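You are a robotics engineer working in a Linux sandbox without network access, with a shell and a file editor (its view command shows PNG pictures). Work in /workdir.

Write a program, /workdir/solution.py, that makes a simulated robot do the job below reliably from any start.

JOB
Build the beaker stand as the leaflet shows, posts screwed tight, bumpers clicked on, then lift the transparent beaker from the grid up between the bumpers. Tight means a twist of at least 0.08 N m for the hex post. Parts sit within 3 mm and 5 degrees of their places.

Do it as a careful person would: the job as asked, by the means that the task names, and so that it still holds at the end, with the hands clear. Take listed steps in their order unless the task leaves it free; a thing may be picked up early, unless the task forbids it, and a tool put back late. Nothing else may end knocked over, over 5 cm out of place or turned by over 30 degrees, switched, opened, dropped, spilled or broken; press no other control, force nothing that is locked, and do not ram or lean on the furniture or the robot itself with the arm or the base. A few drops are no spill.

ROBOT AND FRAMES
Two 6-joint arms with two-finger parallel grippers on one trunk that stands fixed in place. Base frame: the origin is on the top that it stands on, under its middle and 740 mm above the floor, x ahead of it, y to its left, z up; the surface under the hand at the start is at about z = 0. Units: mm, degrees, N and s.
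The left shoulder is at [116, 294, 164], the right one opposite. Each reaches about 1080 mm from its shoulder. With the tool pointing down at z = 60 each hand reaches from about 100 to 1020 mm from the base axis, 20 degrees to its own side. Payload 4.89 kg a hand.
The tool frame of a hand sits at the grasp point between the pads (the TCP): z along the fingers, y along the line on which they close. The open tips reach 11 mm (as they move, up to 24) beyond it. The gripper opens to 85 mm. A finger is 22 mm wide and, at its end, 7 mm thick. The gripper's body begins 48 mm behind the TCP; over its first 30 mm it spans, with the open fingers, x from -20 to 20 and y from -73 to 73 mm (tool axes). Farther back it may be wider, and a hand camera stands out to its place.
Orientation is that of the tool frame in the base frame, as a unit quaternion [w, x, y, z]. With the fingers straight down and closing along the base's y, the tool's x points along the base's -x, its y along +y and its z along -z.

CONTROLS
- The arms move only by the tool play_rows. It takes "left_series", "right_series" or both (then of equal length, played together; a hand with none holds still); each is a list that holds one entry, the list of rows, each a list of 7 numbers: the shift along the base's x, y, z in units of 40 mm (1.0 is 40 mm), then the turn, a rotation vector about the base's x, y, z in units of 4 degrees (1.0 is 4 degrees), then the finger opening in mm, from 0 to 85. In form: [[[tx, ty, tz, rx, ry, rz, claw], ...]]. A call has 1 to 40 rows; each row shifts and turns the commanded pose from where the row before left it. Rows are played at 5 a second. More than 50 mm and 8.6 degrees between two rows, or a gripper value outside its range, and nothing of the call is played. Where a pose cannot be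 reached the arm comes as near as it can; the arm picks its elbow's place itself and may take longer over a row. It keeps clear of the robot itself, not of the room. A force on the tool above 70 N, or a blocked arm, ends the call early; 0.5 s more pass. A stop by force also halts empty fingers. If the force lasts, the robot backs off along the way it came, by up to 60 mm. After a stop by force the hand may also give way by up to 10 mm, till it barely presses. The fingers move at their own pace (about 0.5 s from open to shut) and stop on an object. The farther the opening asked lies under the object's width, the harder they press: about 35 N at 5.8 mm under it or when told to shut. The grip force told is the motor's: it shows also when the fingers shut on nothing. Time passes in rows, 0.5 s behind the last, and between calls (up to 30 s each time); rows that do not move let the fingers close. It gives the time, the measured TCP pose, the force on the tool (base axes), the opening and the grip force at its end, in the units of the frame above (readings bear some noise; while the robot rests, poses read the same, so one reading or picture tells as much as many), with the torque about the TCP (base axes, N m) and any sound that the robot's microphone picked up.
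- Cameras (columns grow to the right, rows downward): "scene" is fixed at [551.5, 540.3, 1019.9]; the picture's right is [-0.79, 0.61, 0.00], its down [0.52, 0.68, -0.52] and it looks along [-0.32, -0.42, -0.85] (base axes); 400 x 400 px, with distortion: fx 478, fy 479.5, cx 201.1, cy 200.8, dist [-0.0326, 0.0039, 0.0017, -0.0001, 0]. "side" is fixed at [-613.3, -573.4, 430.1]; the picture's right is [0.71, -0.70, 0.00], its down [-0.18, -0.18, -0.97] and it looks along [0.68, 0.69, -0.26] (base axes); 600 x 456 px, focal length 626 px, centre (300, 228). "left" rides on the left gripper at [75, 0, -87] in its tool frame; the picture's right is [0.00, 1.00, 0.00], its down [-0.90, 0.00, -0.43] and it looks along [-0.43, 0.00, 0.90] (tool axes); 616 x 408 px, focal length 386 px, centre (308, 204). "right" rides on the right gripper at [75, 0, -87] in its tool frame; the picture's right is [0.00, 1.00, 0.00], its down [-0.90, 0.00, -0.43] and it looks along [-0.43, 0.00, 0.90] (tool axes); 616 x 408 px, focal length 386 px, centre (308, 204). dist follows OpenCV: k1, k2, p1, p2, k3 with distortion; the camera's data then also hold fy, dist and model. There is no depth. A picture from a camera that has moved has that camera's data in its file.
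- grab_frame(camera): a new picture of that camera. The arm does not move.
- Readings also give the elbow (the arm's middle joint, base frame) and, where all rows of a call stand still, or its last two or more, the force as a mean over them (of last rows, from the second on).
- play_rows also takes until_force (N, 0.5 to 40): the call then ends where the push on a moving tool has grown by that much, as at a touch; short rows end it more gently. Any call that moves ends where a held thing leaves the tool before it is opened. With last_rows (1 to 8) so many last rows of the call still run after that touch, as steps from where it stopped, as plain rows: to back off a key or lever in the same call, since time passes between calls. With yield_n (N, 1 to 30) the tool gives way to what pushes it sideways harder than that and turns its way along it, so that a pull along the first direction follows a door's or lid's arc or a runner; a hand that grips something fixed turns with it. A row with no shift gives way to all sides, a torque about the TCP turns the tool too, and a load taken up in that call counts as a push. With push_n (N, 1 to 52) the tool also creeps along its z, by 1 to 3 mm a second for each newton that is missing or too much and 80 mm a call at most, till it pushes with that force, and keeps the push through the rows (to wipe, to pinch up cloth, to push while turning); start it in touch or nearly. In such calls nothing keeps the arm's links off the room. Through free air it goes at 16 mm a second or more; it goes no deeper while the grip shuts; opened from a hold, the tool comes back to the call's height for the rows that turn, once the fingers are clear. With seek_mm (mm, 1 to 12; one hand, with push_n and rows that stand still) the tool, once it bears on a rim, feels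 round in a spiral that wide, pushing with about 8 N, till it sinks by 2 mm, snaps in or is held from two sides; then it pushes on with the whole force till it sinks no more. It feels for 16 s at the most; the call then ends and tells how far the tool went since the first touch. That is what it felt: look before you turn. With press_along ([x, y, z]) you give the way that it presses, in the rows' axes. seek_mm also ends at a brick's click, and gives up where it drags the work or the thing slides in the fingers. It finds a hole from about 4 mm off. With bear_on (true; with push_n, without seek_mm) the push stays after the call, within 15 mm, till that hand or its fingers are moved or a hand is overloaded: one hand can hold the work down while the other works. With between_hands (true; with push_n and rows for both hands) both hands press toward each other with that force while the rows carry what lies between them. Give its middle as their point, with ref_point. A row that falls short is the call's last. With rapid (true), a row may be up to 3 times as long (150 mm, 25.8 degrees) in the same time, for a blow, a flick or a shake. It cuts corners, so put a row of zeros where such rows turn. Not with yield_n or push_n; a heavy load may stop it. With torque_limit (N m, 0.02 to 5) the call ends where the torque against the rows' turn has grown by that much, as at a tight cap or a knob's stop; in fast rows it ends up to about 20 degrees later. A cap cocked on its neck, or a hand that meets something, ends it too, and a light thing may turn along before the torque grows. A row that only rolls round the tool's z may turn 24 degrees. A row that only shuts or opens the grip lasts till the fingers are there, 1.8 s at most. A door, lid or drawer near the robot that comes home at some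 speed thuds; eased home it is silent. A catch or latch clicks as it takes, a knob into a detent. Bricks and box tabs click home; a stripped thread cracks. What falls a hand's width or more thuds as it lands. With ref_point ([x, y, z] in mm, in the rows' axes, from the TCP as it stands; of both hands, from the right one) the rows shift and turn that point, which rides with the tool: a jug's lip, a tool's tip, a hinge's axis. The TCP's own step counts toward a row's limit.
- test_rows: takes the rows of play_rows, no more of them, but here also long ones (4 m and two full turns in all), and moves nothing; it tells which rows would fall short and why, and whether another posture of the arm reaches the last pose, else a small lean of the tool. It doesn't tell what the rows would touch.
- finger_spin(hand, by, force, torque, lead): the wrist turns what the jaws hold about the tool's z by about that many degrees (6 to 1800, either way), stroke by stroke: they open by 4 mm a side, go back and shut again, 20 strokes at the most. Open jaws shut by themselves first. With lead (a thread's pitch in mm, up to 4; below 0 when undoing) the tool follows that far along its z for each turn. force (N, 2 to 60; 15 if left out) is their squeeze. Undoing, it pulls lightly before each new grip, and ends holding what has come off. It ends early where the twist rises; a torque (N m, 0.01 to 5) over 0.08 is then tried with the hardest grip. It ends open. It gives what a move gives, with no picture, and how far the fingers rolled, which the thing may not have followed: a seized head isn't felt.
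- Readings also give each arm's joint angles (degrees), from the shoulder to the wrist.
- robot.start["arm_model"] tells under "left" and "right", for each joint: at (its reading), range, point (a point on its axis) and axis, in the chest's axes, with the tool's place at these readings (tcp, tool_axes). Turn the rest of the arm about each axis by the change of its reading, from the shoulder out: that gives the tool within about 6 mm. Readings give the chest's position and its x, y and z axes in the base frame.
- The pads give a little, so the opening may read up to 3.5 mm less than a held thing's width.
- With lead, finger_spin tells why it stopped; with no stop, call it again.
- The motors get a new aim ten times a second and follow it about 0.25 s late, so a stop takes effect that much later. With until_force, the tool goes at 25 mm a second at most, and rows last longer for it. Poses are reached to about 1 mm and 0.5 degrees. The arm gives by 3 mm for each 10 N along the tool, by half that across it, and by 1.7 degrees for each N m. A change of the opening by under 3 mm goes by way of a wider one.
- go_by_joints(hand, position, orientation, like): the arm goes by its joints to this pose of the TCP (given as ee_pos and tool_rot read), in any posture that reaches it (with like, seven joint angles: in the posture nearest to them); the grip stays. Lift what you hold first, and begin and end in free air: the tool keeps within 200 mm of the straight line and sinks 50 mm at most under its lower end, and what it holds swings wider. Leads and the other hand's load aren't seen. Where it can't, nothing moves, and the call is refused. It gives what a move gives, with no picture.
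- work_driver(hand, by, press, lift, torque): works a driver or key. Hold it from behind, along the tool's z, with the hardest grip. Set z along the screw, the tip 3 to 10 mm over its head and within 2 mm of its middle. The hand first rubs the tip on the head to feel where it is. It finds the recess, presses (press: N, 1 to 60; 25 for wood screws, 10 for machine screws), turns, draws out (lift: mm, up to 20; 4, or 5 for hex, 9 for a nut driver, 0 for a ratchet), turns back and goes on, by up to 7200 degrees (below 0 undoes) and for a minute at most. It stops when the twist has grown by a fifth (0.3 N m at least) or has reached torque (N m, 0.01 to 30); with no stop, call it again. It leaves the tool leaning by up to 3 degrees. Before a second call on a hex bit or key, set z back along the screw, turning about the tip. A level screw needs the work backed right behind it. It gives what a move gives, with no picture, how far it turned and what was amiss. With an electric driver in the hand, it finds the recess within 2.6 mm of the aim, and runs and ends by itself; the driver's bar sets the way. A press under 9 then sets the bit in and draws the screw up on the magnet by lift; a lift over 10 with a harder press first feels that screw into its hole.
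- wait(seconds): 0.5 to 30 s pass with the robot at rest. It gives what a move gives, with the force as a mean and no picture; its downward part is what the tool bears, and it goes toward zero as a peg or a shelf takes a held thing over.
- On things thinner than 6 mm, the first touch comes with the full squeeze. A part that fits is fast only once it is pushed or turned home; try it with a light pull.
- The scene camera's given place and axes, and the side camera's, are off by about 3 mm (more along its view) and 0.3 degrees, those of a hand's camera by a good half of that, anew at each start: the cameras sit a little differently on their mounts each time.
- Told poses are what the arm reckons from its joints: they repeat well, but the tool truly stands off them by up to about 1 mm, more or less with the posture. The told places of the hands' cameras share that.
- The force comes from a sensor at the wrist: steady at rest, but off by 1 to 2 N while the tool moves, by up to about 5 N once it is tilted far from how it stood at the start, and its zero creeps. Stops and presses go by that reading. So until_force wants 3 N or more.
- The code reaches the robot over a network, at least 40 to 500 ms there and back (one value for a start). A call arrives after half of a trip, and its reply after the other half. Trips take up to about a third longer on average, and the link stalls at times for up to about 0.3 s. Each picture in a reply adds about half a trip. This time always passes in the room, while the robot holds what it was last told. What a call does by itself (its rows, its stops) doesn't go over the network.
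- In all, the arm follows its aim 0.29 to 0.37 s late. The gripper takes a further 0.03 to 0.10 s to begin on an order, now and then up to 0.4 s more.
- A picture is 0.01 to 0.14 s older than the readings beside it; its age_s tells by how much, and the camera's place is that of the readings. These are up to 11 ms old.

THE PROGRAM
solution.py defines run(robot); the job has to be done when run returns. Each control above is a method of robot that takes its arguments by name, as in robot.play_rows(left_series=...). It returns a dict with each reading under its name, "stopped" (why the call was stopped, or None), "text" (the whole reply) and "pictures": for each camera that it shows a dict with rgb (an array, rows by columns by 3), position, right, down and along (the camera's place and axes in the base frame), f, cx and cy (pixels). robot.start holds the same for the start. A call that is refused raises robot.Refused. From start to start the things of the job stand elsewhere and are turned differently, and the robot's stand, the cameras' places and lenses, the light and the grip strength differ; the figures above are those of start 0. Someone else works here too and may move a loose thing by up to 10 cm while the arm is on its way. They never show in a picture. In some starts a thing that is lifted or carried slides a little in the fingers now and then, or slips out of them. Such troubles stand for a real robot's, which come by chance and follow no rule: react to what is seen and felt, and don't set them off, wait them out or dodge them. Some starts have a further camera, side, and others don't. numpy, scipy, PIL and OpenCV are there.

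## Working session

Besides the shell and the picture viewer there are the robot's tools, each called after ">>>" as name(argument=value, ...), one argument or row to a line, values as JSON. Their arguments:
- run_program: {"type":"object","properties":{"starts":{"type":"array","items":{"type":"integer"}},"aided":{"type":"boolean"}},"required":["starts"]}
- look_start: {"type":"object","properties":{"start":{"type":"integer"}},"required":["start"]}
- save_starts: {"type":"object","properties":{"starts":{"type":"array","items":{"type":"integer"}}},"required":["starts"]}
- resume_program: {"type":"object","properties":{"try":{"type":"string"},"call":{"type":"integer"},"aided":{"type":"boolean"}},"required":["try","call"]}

Start 0 reads:
clock: 0.0
left_ee_pos: [554.6, 493.0, 253.0]
left_tool_rot: [0.0, 0.0, 1.0, 0.0]
left_force: [0.0, 0.0, 0.0]
left_ft_torque: [0.0, 0.0, 0.0]
left_opening: 85.2
left_grip_force: 0.2
left_joint angles: [-24.0, 0.1, 0.0, 103.7, 103.9, 90.0, -24.0]
left_elbow: [64.2, 414.0, 588.9]
right_ee_pos: [473.2, -36.4, 298.6]
right_tool_rot: [0.0, -0.001, 1.0, 0.0]
right_force: [0.0, 0.0, 0.0]
right_ft_torque: [0.0, 0.0, 0.0]
right_opening: 85.2
right_grip_force: 0.0
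right_joint angles: [29.1, 7.9, 0.0, 88.7, 96.6, 90.0, 29.0]
right_elbow: [107.0, -385.9, 585.0]
chest position: [-0.0, -0.0, 164.0]
chest axes: [[1.0, -0.0002, 0.0], [0.0002, 1.0, 0.0], [0.0, 0.0, 1.0]]
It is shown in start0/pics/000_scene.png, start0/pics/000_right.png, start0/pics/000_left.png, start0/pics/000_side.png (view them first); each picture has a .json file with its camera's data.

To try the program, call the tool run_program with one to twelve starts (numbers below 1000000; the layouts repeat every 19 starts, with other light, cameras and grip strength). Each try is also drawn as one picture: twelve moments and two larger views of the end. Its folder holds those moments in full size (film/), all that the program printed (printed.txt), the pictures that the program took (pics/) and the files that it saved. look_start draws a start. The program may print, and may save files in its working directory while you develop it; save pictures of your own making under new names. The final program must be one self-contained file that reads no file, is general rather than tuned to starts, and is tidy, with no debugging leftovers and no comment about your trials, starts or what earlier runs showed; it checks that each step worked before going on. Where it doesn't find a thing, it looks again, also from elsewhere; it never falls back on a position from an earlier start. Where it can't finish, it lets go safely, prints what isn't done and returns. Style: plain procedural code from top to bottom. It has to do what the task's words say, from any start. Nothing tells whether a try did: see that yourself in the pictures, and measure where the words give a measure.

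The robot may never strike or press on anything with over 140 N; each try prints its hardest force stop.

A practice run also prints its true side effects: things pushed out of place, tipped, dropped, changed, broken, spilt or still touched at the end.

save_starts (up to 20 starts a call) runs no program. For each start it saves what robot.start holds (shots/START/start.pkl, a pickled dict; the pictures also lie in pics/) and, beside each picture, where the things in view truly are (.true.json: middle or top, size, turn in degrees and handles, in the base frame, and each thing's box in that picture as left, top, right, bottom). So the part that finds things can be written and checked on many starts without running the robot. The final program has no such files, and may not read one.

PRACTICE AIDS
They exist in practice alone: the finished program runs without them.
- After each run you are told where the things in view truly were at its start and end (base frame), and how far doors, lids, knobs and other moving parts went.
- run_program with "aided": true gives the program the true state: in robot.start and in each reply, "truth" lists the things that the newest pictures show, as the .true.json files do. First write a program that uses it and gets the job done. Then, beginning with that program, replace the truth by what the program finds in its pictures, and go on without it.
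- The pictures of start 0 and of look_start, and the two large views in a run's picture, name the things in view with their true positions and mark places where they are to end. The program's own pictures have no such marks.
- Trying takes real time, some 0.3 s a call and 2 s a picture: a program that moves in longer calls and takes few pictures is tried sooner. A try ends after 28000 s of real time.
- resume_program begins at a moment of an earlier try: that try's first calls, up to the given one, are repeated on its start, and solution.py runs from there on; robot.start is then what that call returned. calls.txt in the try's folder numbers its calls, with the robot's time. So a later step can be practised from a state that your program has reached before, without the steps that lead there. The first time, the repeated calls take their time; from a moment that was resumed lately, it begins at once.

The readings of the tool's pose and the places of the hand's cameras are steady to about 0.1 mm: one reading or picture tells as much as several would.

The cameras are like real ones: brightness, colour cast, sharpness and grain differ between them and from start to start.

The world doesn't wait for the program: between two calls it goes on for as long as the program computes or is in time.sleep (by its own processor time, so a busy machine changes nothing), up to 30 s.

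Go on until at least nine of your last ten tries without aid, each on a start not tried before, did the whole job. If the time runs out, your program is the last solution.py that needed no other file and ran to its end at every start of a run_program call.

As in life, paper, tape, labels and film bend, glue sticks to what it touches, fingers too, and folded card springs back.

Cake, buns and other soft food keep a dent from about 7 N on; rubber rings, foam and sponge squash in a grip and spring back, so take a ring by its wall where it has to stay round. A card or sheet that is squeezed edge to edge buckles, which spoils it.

```bash
cd /workdir; ls -laR . | head -60; nproc; free -g; python3 -c "import cv2,scipy,numpy,sys;print(cv2.__version__,scipy.__version__,numpy.__version__,sys.version)"
```

```text
.:
total 16
drwxr-xr-x  4 agent agent 4096 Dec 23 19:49 .
drwxr-xr-x 22 root  root  4096 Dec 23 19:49 ..
drwxr-xr-x  2 agent agent 4096 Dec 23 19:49 pics
drwxr-xr-x  3 agent agent 4096 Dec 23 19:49 start0

./pics:
total 8
drwxr-xr-x 2 agent agent 4096 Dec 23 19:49 .
drwxr-xr-x 4 agent agent 4096 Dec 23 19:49 ..

./start0:
total 12
drwxr-xr-x 3 agent agent 4096 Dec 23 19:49 .
drwxr-xr-x 4 agent agent 4096 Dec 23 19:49 ..
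drwxr-xr-x 2 agent agent 4096 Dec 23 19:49 pics

./start0/pics:
total 1200
drwxr-xr-x 2 agent agent   4096 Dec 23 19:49 .
drwxr-xr-x 3 agent agent   4096 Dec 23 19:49 ..
-rw-r--r-- 1 agent agent    192 Jan  1  1970 000_left.json
-rw-r--r-- 1 agent agent 265783 Jan  1  1970 000_left.png
-rw-r--r-- 1 agent agent    191 Jan  1  1970 000_right.json
-rw-r--r-- 1 agent agent 308948 Jan  1  1970 000_right.png
-rw-r--r-- 1 agent agent    275 Jan  1  1970 000_scene.json
-rw-r--r-- 1 agent agent 273646 Jan  1  1970 000_scene.png
-rw-r--r-- 1 agent agent    193 Jan  1  1970 000_side.json
-rw-r--r-- 1 agent agent 351561 Jan  1  1970 000_side.png
2
               total        used        free      shared  buff/cache   available
Mem:               3           0           3           0           0           3
Swap:              0           0           0
4.12.0 1.16.1 2.3.5 3.13.15 (main, Aug  5 2026, 12:25:43) [GCC 15.3.0]
```

View /workdir/start0/pics/000_scene.png

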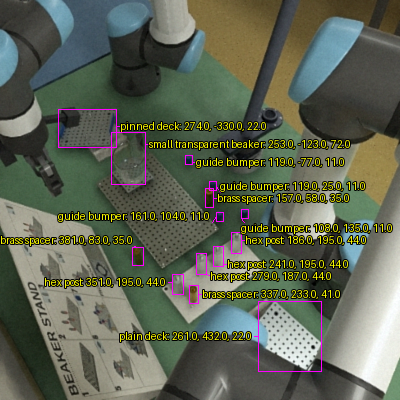

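View /workdir/start0/pics/000_right.png

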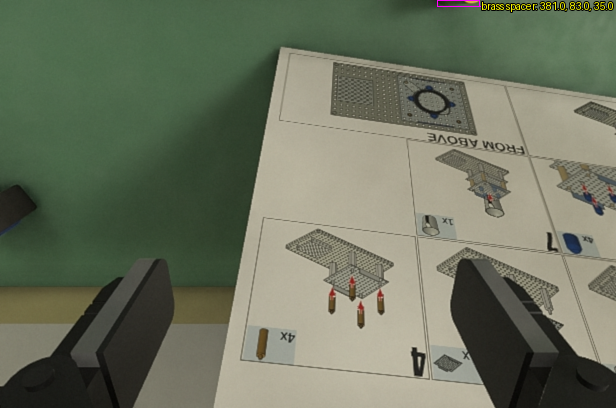

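View /workdir/start0/pics/000_left.png

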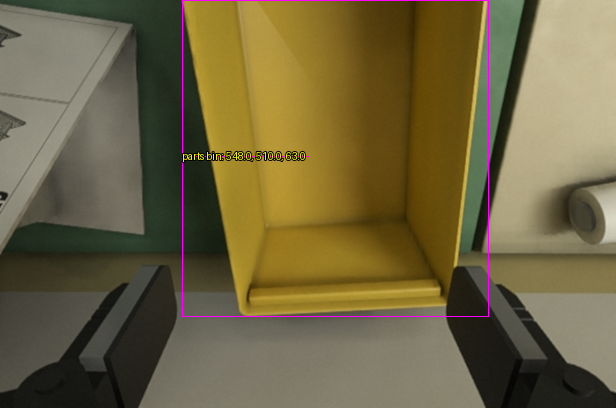

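View /workdir/start0/pics/000_side.png

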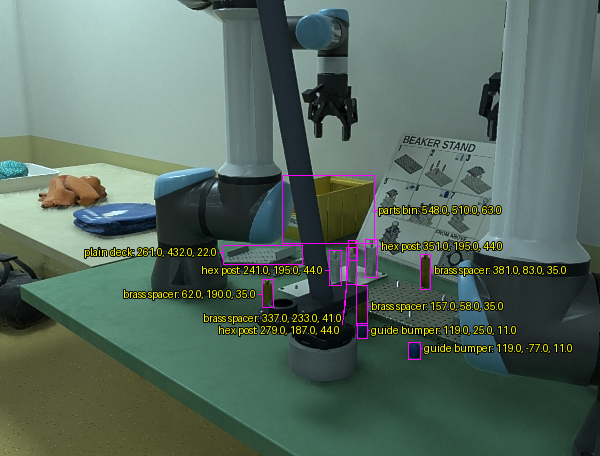

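>>> save_starts(
  starts=[0,1,2,3,4,5,6,7,8,9,10,11,12,13,14,15,16,17,18],
)

```text
shots/0: start.pkl, pics/000_scene.true.json, pics/000_right.true.json, pics/000_left.true.json, pics/000_side.true.json
shots/1: start.pkl, pics/000_scene.true.json, pics/000_right.true.json, pics/000_left.true.json, pics/000_side.true.json
shots/2: start.pkl, pics/000_scene.true.json, pics/000_right.true.json, pics/000_left.true.json, pics/000_side.true.json
shots/3: start.pkl, pics/000_scene.true.json, pics/000_right.true.json, pics/000_left.true.json, pics/000_side.true.json
shots/4: start.pkl, pics/000_scene.true.json, pics/000_right.true.json, pics/000_left.true.json, pics/000_side.true.json
shots/5: start.pkl, pics/000_scene.true.json, pics/000_right.true.json, pics/000_left.true.json, pics/000_side.true.json
shots/6: start.pkl, pics/000_scene.true.json, pics/000_right.true.json, pics/000_left.true.json, pics/000_side.true.json
shots/7: start.pkl, pics/000_scene.true.json, pics/000_right.true.json, pics/000_left.true.json, pics/000_side.true.json
shots/8: start.pkl, pics/000_scene.true.json, pics/000_right.true.json, pics/000_left.true.json, pics/000_side.true.json
shots/9: start.pkl, pics/000_scene.true.json, pics/000_right.true.json, pics/000_left.true.json, pics/000_side.true.json
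shots/10: start.pkl, pics/000_scene.true.json, pics/000_right.true.json, pics/000_left.true.json, pics/000_side.true.json
shots/11: start.pkl, pics/000_scene.true.json, pics/000_right.true.json, pics/000_left.true.json, pics/000_side.true.json
shots/12: start.pkl, pics/000_scene.true.json, pics/000_right.true.json, pics/000_left.true.json, pics/000_side.true.json
shots/13: start.pkl, pics/000_scene.true.json, pics/000_right.true.json, pics/000_left.true.json, pics/000_side.true.json
shots/14: start.pkl, pics/000_scene.true.json, pics/000_right.true.json, pics/000_left.true.json, pics/000_side.true.json
shots/15: start.pkl, pics/000_scene.true.json, pics/000_right.true.json, pics/000_left.true.json, pics/000_side.true.json
shots/16: start.pkl, pics/000_scene.true.json, pics/000_right.true.json, pics/000_left.true.json, pics/000_side.true.json
shots/17: start.pkl, pics/000_scene.true.json, pics/000_right.true.json, pics/000_left.true.json, pics/000_side.true.json
shots/18: start.pkl, pics/000_scene.true.json, pics/000_right.true.json, pics/000_left.true.json, pics/000_side.true.json
```

```bash
cd /workdir; cat start0/pics/*.json; echo; ls shots/0 shots/0/pics
```

```text
{"position": [479.1, 493.0, 339.3], "right": [0.0007, 1.0, -0.0004], "down": [0.9024, -0.0005, 0.431], "along": [0.431, -0.0007, -0.9024], "f": 385.9, "cx": 308.0, "cy": 204.0, "age_s": 0.039}{"position": [397.8, -36.1, 386.3], "right": [-0.0008, 1.0, -0.0002], "down": [0.902, 0.0008, 0.4318], "along": [0.4318, 0.0002, -0.902], "f": 385.9, "cx": 308.0, "cy": 204.0, "age_s": 0.047}{"position": [551.5, 540.3, 1019.9], "right": [-0.7935, 0.6086, 0.0], "down": [0.5187, 0.6762, -0.5232], "along": [-0.3184, -0.4151, -0.8522], "f": 478.0, "cx": 201.1, "cy": 200.8, "fy": 479.5, "dist": [-0.0326, 0.0039, 0.0017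, -0.0001, 0], "model": "radial", "age_s": 0.056}{"position": [-613.3, -573.4, 430.1], "right": [0.7112, -0.703, 0.0], "down": [-0.18, -0.1821, -0.9667], "along": [0.6795, 0.6875, -0.256], "f": 626.4, "cx": 300.0, "cy": 228.0, "age_s": 0.077}
shots/0:
pics
start.pkl

shots/0/pics:
000_left.json
000_left.png
000_left.true.json
000_right.json
000_right.png
000_right.true.json
000_scene.json
000_scene.png
000_scene.true.json
000_side.json
000_side.png
000_side.true.json
```

```bash
cd /workdir; cat shots/0/pics/000_scene.true.json; echo; cat shots/0/pics/000_side.true.json; echo; python3 -c "
import pickle
d=pickle.load(open('shots/0/start.pkl','rb'))
for k,v in d.items():
    if k=='pictures':
        for c,p in v.items(): print(c,{a:(b if a!='rgb' else b.shape) for a,b in p.items()})
    else: print(k,':',v)
"
```

```text
{"time_s": 0.0, "things": [{"name": "brass spacer", "centre": [337.0, 233.0, 41.0], "size": [18.0, 18.0, 69.0], "yaw": -5.0, "tilt": 0, "foot_top_z": [6.0, 75.0], "box": [189, 285, 198, 303]}, {"name": "brass spacer", "centre": [157.0, 58.0, 35.0], "size": [18.0, 18.0, 69.0], "yaw": -178.0, "tilt": 0, "foot_top_z": [0.0, 69.0], "box": [205, 188, 213, 207]}, {"name": "brass spacer", "centre": [381.0, 83.0, 35.0], "size": [18.0, 18.0, 69.0], "yaw": -76.0, "tilt": 0, "foot_top_z": [0.0, 69.0], "box": [132, 247, 143, 265]}, {"name": "brass spacer", "centre": [62.0, 190.0, 35.0], "size": [18.0, 18.0, 69.0], "yaw": -82.0, "tilt": 0, "foot_top_z": [0.0, 69.0]}, {"name": "plain deck", "centre": [261.0, 432.0, 22.0], "size": [140.0, 140.0, 18.0], "yaw": -170.0, "tilt": 10, "foot_top_z": [0.0, 45.0], "box": [258, 301, 321, 371]}, {"name": "pinned deck", "centre": [274.0, -330.0, 22.0], "size": [140.0, 140.0, 18.0], "yaw": -129.0, "tilt": 8, "foot_top_z": [0.0, 44.0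], "box": [58, 109, 116, 147]}, {"name": "small transparent beaker", "centre": [253.0, -123.0, 72.0], "size": [115.0, 76.0, 82.0], "yaw": 35.0, "tilt": 0, "foot_top_z": [31.0, 113.0], "handles": [[214.0, -150.0, 87.0]], "box": [111, 132, 145, 184]}, {"name": "hex post", "centre": [186.0, 195.0, 44.0], "size": [19.0, 22.0, 76.0], "yaw": -90.0, "tilt": 0, "foot_top_z": [6.0, 82.0], "box": [231, 232, 241, 253]}, {"name": "hex post", "centre": [241.0, 195.0, 44.0], "size": [19.0, 22.0, 76.0], "yaw": -90.0, "tilt": 0, "foot_top_z": [6.0, 82.0], "box": [213, 246, 223, 266]}, {"name": "hex post", "centre": [279.0, 187.0, 44.0], "size": [19.0, 22.0, 76.0], "yaw": 70.0, "tilt": 0, "foot_top_z": [6.0, 82.0], "box": [196, 253, 206, 274]}, {"name": "hex post", "centre": [351.0, 195.0, 44.0], "size": [19.0, 22.0, 76.0], "yaw": -90.0, "tilt": 0, "foot_top_z": [6.0, 82.0], "box": [172, 274, 183, 294]}, {"name": "guide bumper", "centre": [108.0, 135.0, 11.0], "size": [17.0, 17.0, 21.0], "yaw": -40.0, "tilt": 0, "foot_top_z": [0.0, 21.0], "box": [241, 209, 248, 218]}, {"name": "guide bumper", "centre": [161.0, 104.0, 11.0], "size": [17.0, 17.0, 21.0], "yaw": -154.0, "tilt": 0, "foot_top_z": [0.0, 21.0], "box": [216, 212, 223, 221]}, {"name": "guide bumper", "centre": [119.0, 25.0, 11.0], "size": [17.0, 17.0, 21.0], "yaw": -117.0, "tilt": 0, "foot_top_z": [0.0, 21.0], "box": [209, 181, 216, 190]}, {"name": "guide bumper", "centre": [119.0, -77.0, 11.0], "size": [17.0, 17.0, 21.0], "yaw": 86.0, "tilt": 0, "foot_top_z": [0.0, 21.0], "box": [185, 155, 192, 164]}, {"name": "parts bin", "centre": [548.0, 510.0, 63.0], "size": [150.0, 235.0, 125.0], "yaw": -86.0, "tilt": 0, "foot_top_z": [0.0, 125.0], "handles": [[434.0, 502.0, 65.0]]}]}
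{"time_s": 0.0, "things": [{"name": "brass spacer", "centre": [337.0, 233.0, 41.0], "size": [18.0, 18.0, 69.0], "yaw": -5.0, "tilt": 0, "foot_top_z": [6.0, 75.0], "box": [348, 240, 357, 260]}, {"name": "brass spacer", "centre": [157.0, 58.0, 35.0], "size": [18.0, 18.0, 69.0], "yaw": -178.0, "tilt": 0, "foot_top_z": [0.0, 69.0], "box": [356, 285, 367, 325]}, {"name": "brass spacer", "centre": [381.0, 83.0, 35.0], "size": [18.0, 18.0, 69.0], "yaw": -76.0, "tilt": 0, "foot_top_z": [0.0, 69.0], "box": [420, 254, 430, 289]}, {"name": "brass spacer", "centre": [62.0, 190.0, 35.0], "size": [18.0, 18.0, 69.0], "yaw": -82.0, "tilt": 0, "foot_top_z": [0.0, 69.0], "box": [262, 279, 273, 307]}, {"name": "plain deck", "centre": [261.0, 432.0, 22.0], "size": [140.0, 140.0, 18.0], "yaw": -170.0, "tilt": 10, "foot_top_z": [0.0, 45.0], "box": [223, 245, 302, 264]}, {"name": "pinned deck", "centre": [274.0, -330.0, 22.0], "size": [140.0, 140.0, 18.0], "yaw": -129.0, "tilt": 8, "foot_top_z": [0.0, 44.0]}, {"name": "small transparent beaker", "centre": [253.0, -123.0, 72.0], "size": [115.0, 76.0, 82.0], "yaw": 35.0, "tilt": 0, "foot_top_z": [31.0, 113.0], "handles": [[214.0, -150.0, 87.0]]}, {"name": "hex post", "centre": [186.0, 195.0, 44.0], "size": [19.0, 22.0, 76.0], "yaw": -90.0, "tilt": 0, "foot_top_z": [6.0, 82.0]}, {"name": "hex post", "centre": [241.0, 195.0, 44.0], "size": [19.0, 22.0, 76.0], "yaw": -90.0, "tilt": 0, "foot_top_z": [6.0, 82.0], "box": [329, 250, 341, 285]}, {"name": "hex post", "centre": [279.0, 187.0, 44.0], "size": [19.0, 22.0, 76.0], "yaw": 70.0, "tilt": 0, "foot_top_z": [6.0, 82.0], "box": [346, 247, 356, 284]}, {"name": "hex post", "centre": [351.0, 195.0, 44.0], "size": [19.0, 22.0, 76.0], "yaw": -90.0, "tilt": 0, "foot_top_z": [6.0, 82.0], "box": [365, 239,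 377, 277]}, {"name": "guide bumper", "centre": [108.0, 135.0, 11.0], "size": [17.0, 17.0, 21.0], "yaw": -40.0, "tilt": 0, "foot_top_z": [0.0, 21.0]}, {"name": "guide bumper", "centre": [161.0, 104.0, 11.0], "size": [17.0, 17.0, 21.0], "yaw": -154.0, "tilt": 0, "foot_top_z": [0.0, 21.0]}, {"name": "guide bumper", "centre": [119.0, 25.0, 11.0], "size": [17.0, 17.0, 21.0], "yaw": -117.0, "tilt": 0, "foot_top_z": [0.0, 21.0], "box": [357, 323, 367, 338]}, {"name": "guide bumper", "centre": [119.0, -77.0, 11.0], "size": [17.0, 17.0, 21.0], "yaw": 86.0, "tilt": 0, "foot_top_z": [0.0, 21.0], "box": [408, 342, 420, 359]}, {"name": "parts bin", "centre": [548.0, 510.0, 63.0], "size": [150.0, 235.0, 125.0], "yaw": -86.0, "tilt": 0, "foot_top_z": [0.0, 125.0], "handles": [[434.0, 502.0, 65.0]], "box": [282, 175, 374, 243]}]}
stopped : None
text : clock: 0.0
left_ee_pos: [554.6, 493.0, 253.0]
left_tool_rot: [0.0, 0.0, 1.0, 0.0]
left_force: [0.0, 0.0, 0.0]
left_ft_torque: [0.0, 0.0, 0.0]
left_opening: 85.2
left_grip_force: 0.2
left_joint angles: [-24.0, 0.1, 0.0, 103.7, 103.9, 90.0, -24.0]
left_elbow: [64.2, 414.0, 588.9]
right_ee_pos: [473.2, -36.4, 298.6]
right_tool_rot: [0.0, -0.001, 1.0, 0.0]
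right_force: [0.0, 0.0, 0.0]
right_ft_torque: [0.0, 0.0, 0.0]
right_opening: 85.2
right_grip_force: 0.0
right_joint angles: [29.1, 7.9, 0.0, 88.7, 96.6, 90.0, 29.0]
right_elbow: [107.0, -385.9, 585.0]
chest position: [-0.0, -0.0, 164.0]
chest axes: [[1.0, -0.0002, 0.0], [0.0002, 1.0, 0.0], [0.0, 0.0, 1.0]]
clock : 0.0
left_ee_pos : [554.6, 493.0, 253.0]
left_tool_rot : [0.0, 0.0, 1.0, 0.0]
left_force : [0.0, 0.0, 0.0]
left_ft_torque : [0.0, 0.0, 0.0]
left_opening : 85.2
left_grip_force : 0.2
left_joint angles : [-24.0, 0.1, 0.0, 103.7, 103.9, 90.0, -24.0]
left_elbow : [64.2, 414.0, 588.9]
right_ee_pos : [473.2, -36.4, 298.6]
right_tool_rot : [0.0, -0.001, 1.0, 0.0]
right_force : [0.0, 0.0, 0.0]
right_ft_torque : [0.0, 0.0, 0.0]
right_opening : 85.2
right_grip_force : 0.0
right_joint angles : [29.1, 7.9, 0.0, 88.7, 96.6, 90.0, 29.0]
right_elbow : [107.0, -385.9, 585.0]
chest position : [-0.0, -0.0, 164.0]
chest axes : [[1.0, -0.0002, 0.0], [0.0002, 1.0, 0.0], [0.0, 0.0, 1.0]]
scene {'position': array([ 551.5,  540.3, 1019.9]), 'right': array([-0.7935,  0.6086,  0.    ]), 'down': array([ 0.5187,  0.6762, -0.5232]), 'along': array([-0.3184, -0.4151, -0.8522]), 'f': 478.0, 'cx': 201.1, 'cy': 200.8, 'fy': 479.5, 'dist': array([-0.0326,  0.0039,  0.0017, -0.0001,  0.    ]), 'model': 'radial', 'age_s': 0.056, 'rgb': (400, 400, 3)}
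right {'position': array([397.8, -36.1, 386.3]), 'right': array([-8.e-04,  1.e+00, -2.e-04]), 'down': array([9.020e-01, 8.000e-04, 4.318e-01]), 'along': array([ 4.318e-01,  2.000e-04, -9.020e-01]), 'f': 385.9, 'cx': 308.0, 'cy': 204.0, 'age_s': 0.047, 'rgb': (408, 616, 3)}
left {'position': array([479.1, 493. , 339.3]), 'right': array([ 7.e-04,  1.e+00, -4.e-04]), 'down': array([ 9.024e-01, -5.000e-04,  4.310e-01]), 'along': array([ 4.310e-01, -7.000e-04, -9.024e-01]), 'f': 385.9, 'cx': 308.0, 'cy': 204.0, 'age_s': 0.039, 'rgb': (408, 616, 3)}
side {'position': array([-613.3, -573.4,  430.1]), 'right': array([ 0.7112, -0.703 ,  0.    ]), 'down': array([-0.18  , -0.1821, -0.9667]), 'along': array([ 0.6795,  0.6875, -0.256 ]), 'f': 626.4, 'cx': 300.0, 'cy': 228.0, 'age_s': 0.077, 'rgb': (456, 600, 3)}
arm_model : {'left': {'at': [-23.97, 0.15, 0.0, 103.73, 103.88, 90.0, -23.98], 'range': [[-170.0, 170.0], [-95.0, 112.0], [0.0, 0.0], [2.0, 164.0], [-66.0, 273.0], [-170.0, 170.0], [-175.0, 175.0]], 'point': [[60.0, 420.0, 0.0], [116.1, 293.9, 0.0], [116.1, 293.9, 0.0], [63.8, 414.0, 425.0], [411.6, 568.7, 331.0], [463.2, 452.6, 331.0], [554.5, 493.3, 231.0]], 'axis': [[0.0, 0.0, -1.0], [-0.4063, 0.9137, 0.0], [0.0, 0.0, 0.0], [-0.4063, 0.9137, 0.0], [0.4063, -0.9137, 0.0], [0.9137, 0.4063, 0.0], [0.0, 0.0, 1.0]], 'slides': [False, False, False, False, False, False, False], 'tcp': [554.6, 493.3, 89.0], 'tool_axes': [[-1.0, 0.0, 0.0], [0.0, 1.0, 0.0], [0.0, 0.0, -1.0]]}, 'right': {'at': [29.14, 7.87, 0.0, 88.66, 96.58, 90.02, 29.04], 'range': [[-170.0, 170.0], [-95.0, 112.0], [0.0, 0.0], [2.0, 164.0], [-66.0, 273.0], [-170.0, 170.0], [-175.0, 175.0]], 'point': [[60.0, -420.0, 0.0], [-7.2, -299.5, 0.0], [-7.2, -299.5, 0.0], [107.4, -385.5, 421.0], [447.6, -195.9, 376.4], [385.8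, -85.0, 376.4], [473.2, -36.3, 276.5]], 'axis': [[0.0, 0.0, 1.0], [-0.4869, 0.8735, 0.0], [0.0, 0.0, 0.0], [-0.4869, 0.8735, 0.0], [0.4869, -0.8735, 0.0], [-0.8735, -0.4869, -0.0007], [0.0008, 0.0, -1.0]], 'slides': [False, False, False, False, False, False, False], 'tcp': [473.3, -36.3, 134.4], 'tool_axes': [[-1.0, -0.0017, -0.0008], [-0.0017, 1.0, 0.0], [0.0008, 0.0, -1.0]]}}
```

```bash
cd /workdir; mkdir -p tmp; python3 -c "
from PIL import Image
import numpy as np
for k in range(4):
    W=Image.new('RGB',(1800,1200))
    for j in range(6):
        i=k*6+j
        if i>18: break
        im=Image.open(f'shots/{i}/pics/000_scene.png').convert('RGB').resize((600,600),Image.LANCZOS)
        W.paste(im,((j%3)*600,(j//3)*600))
    W.save(f'tmp/scenes{k}.png')
"
```

```text
(no output)
```

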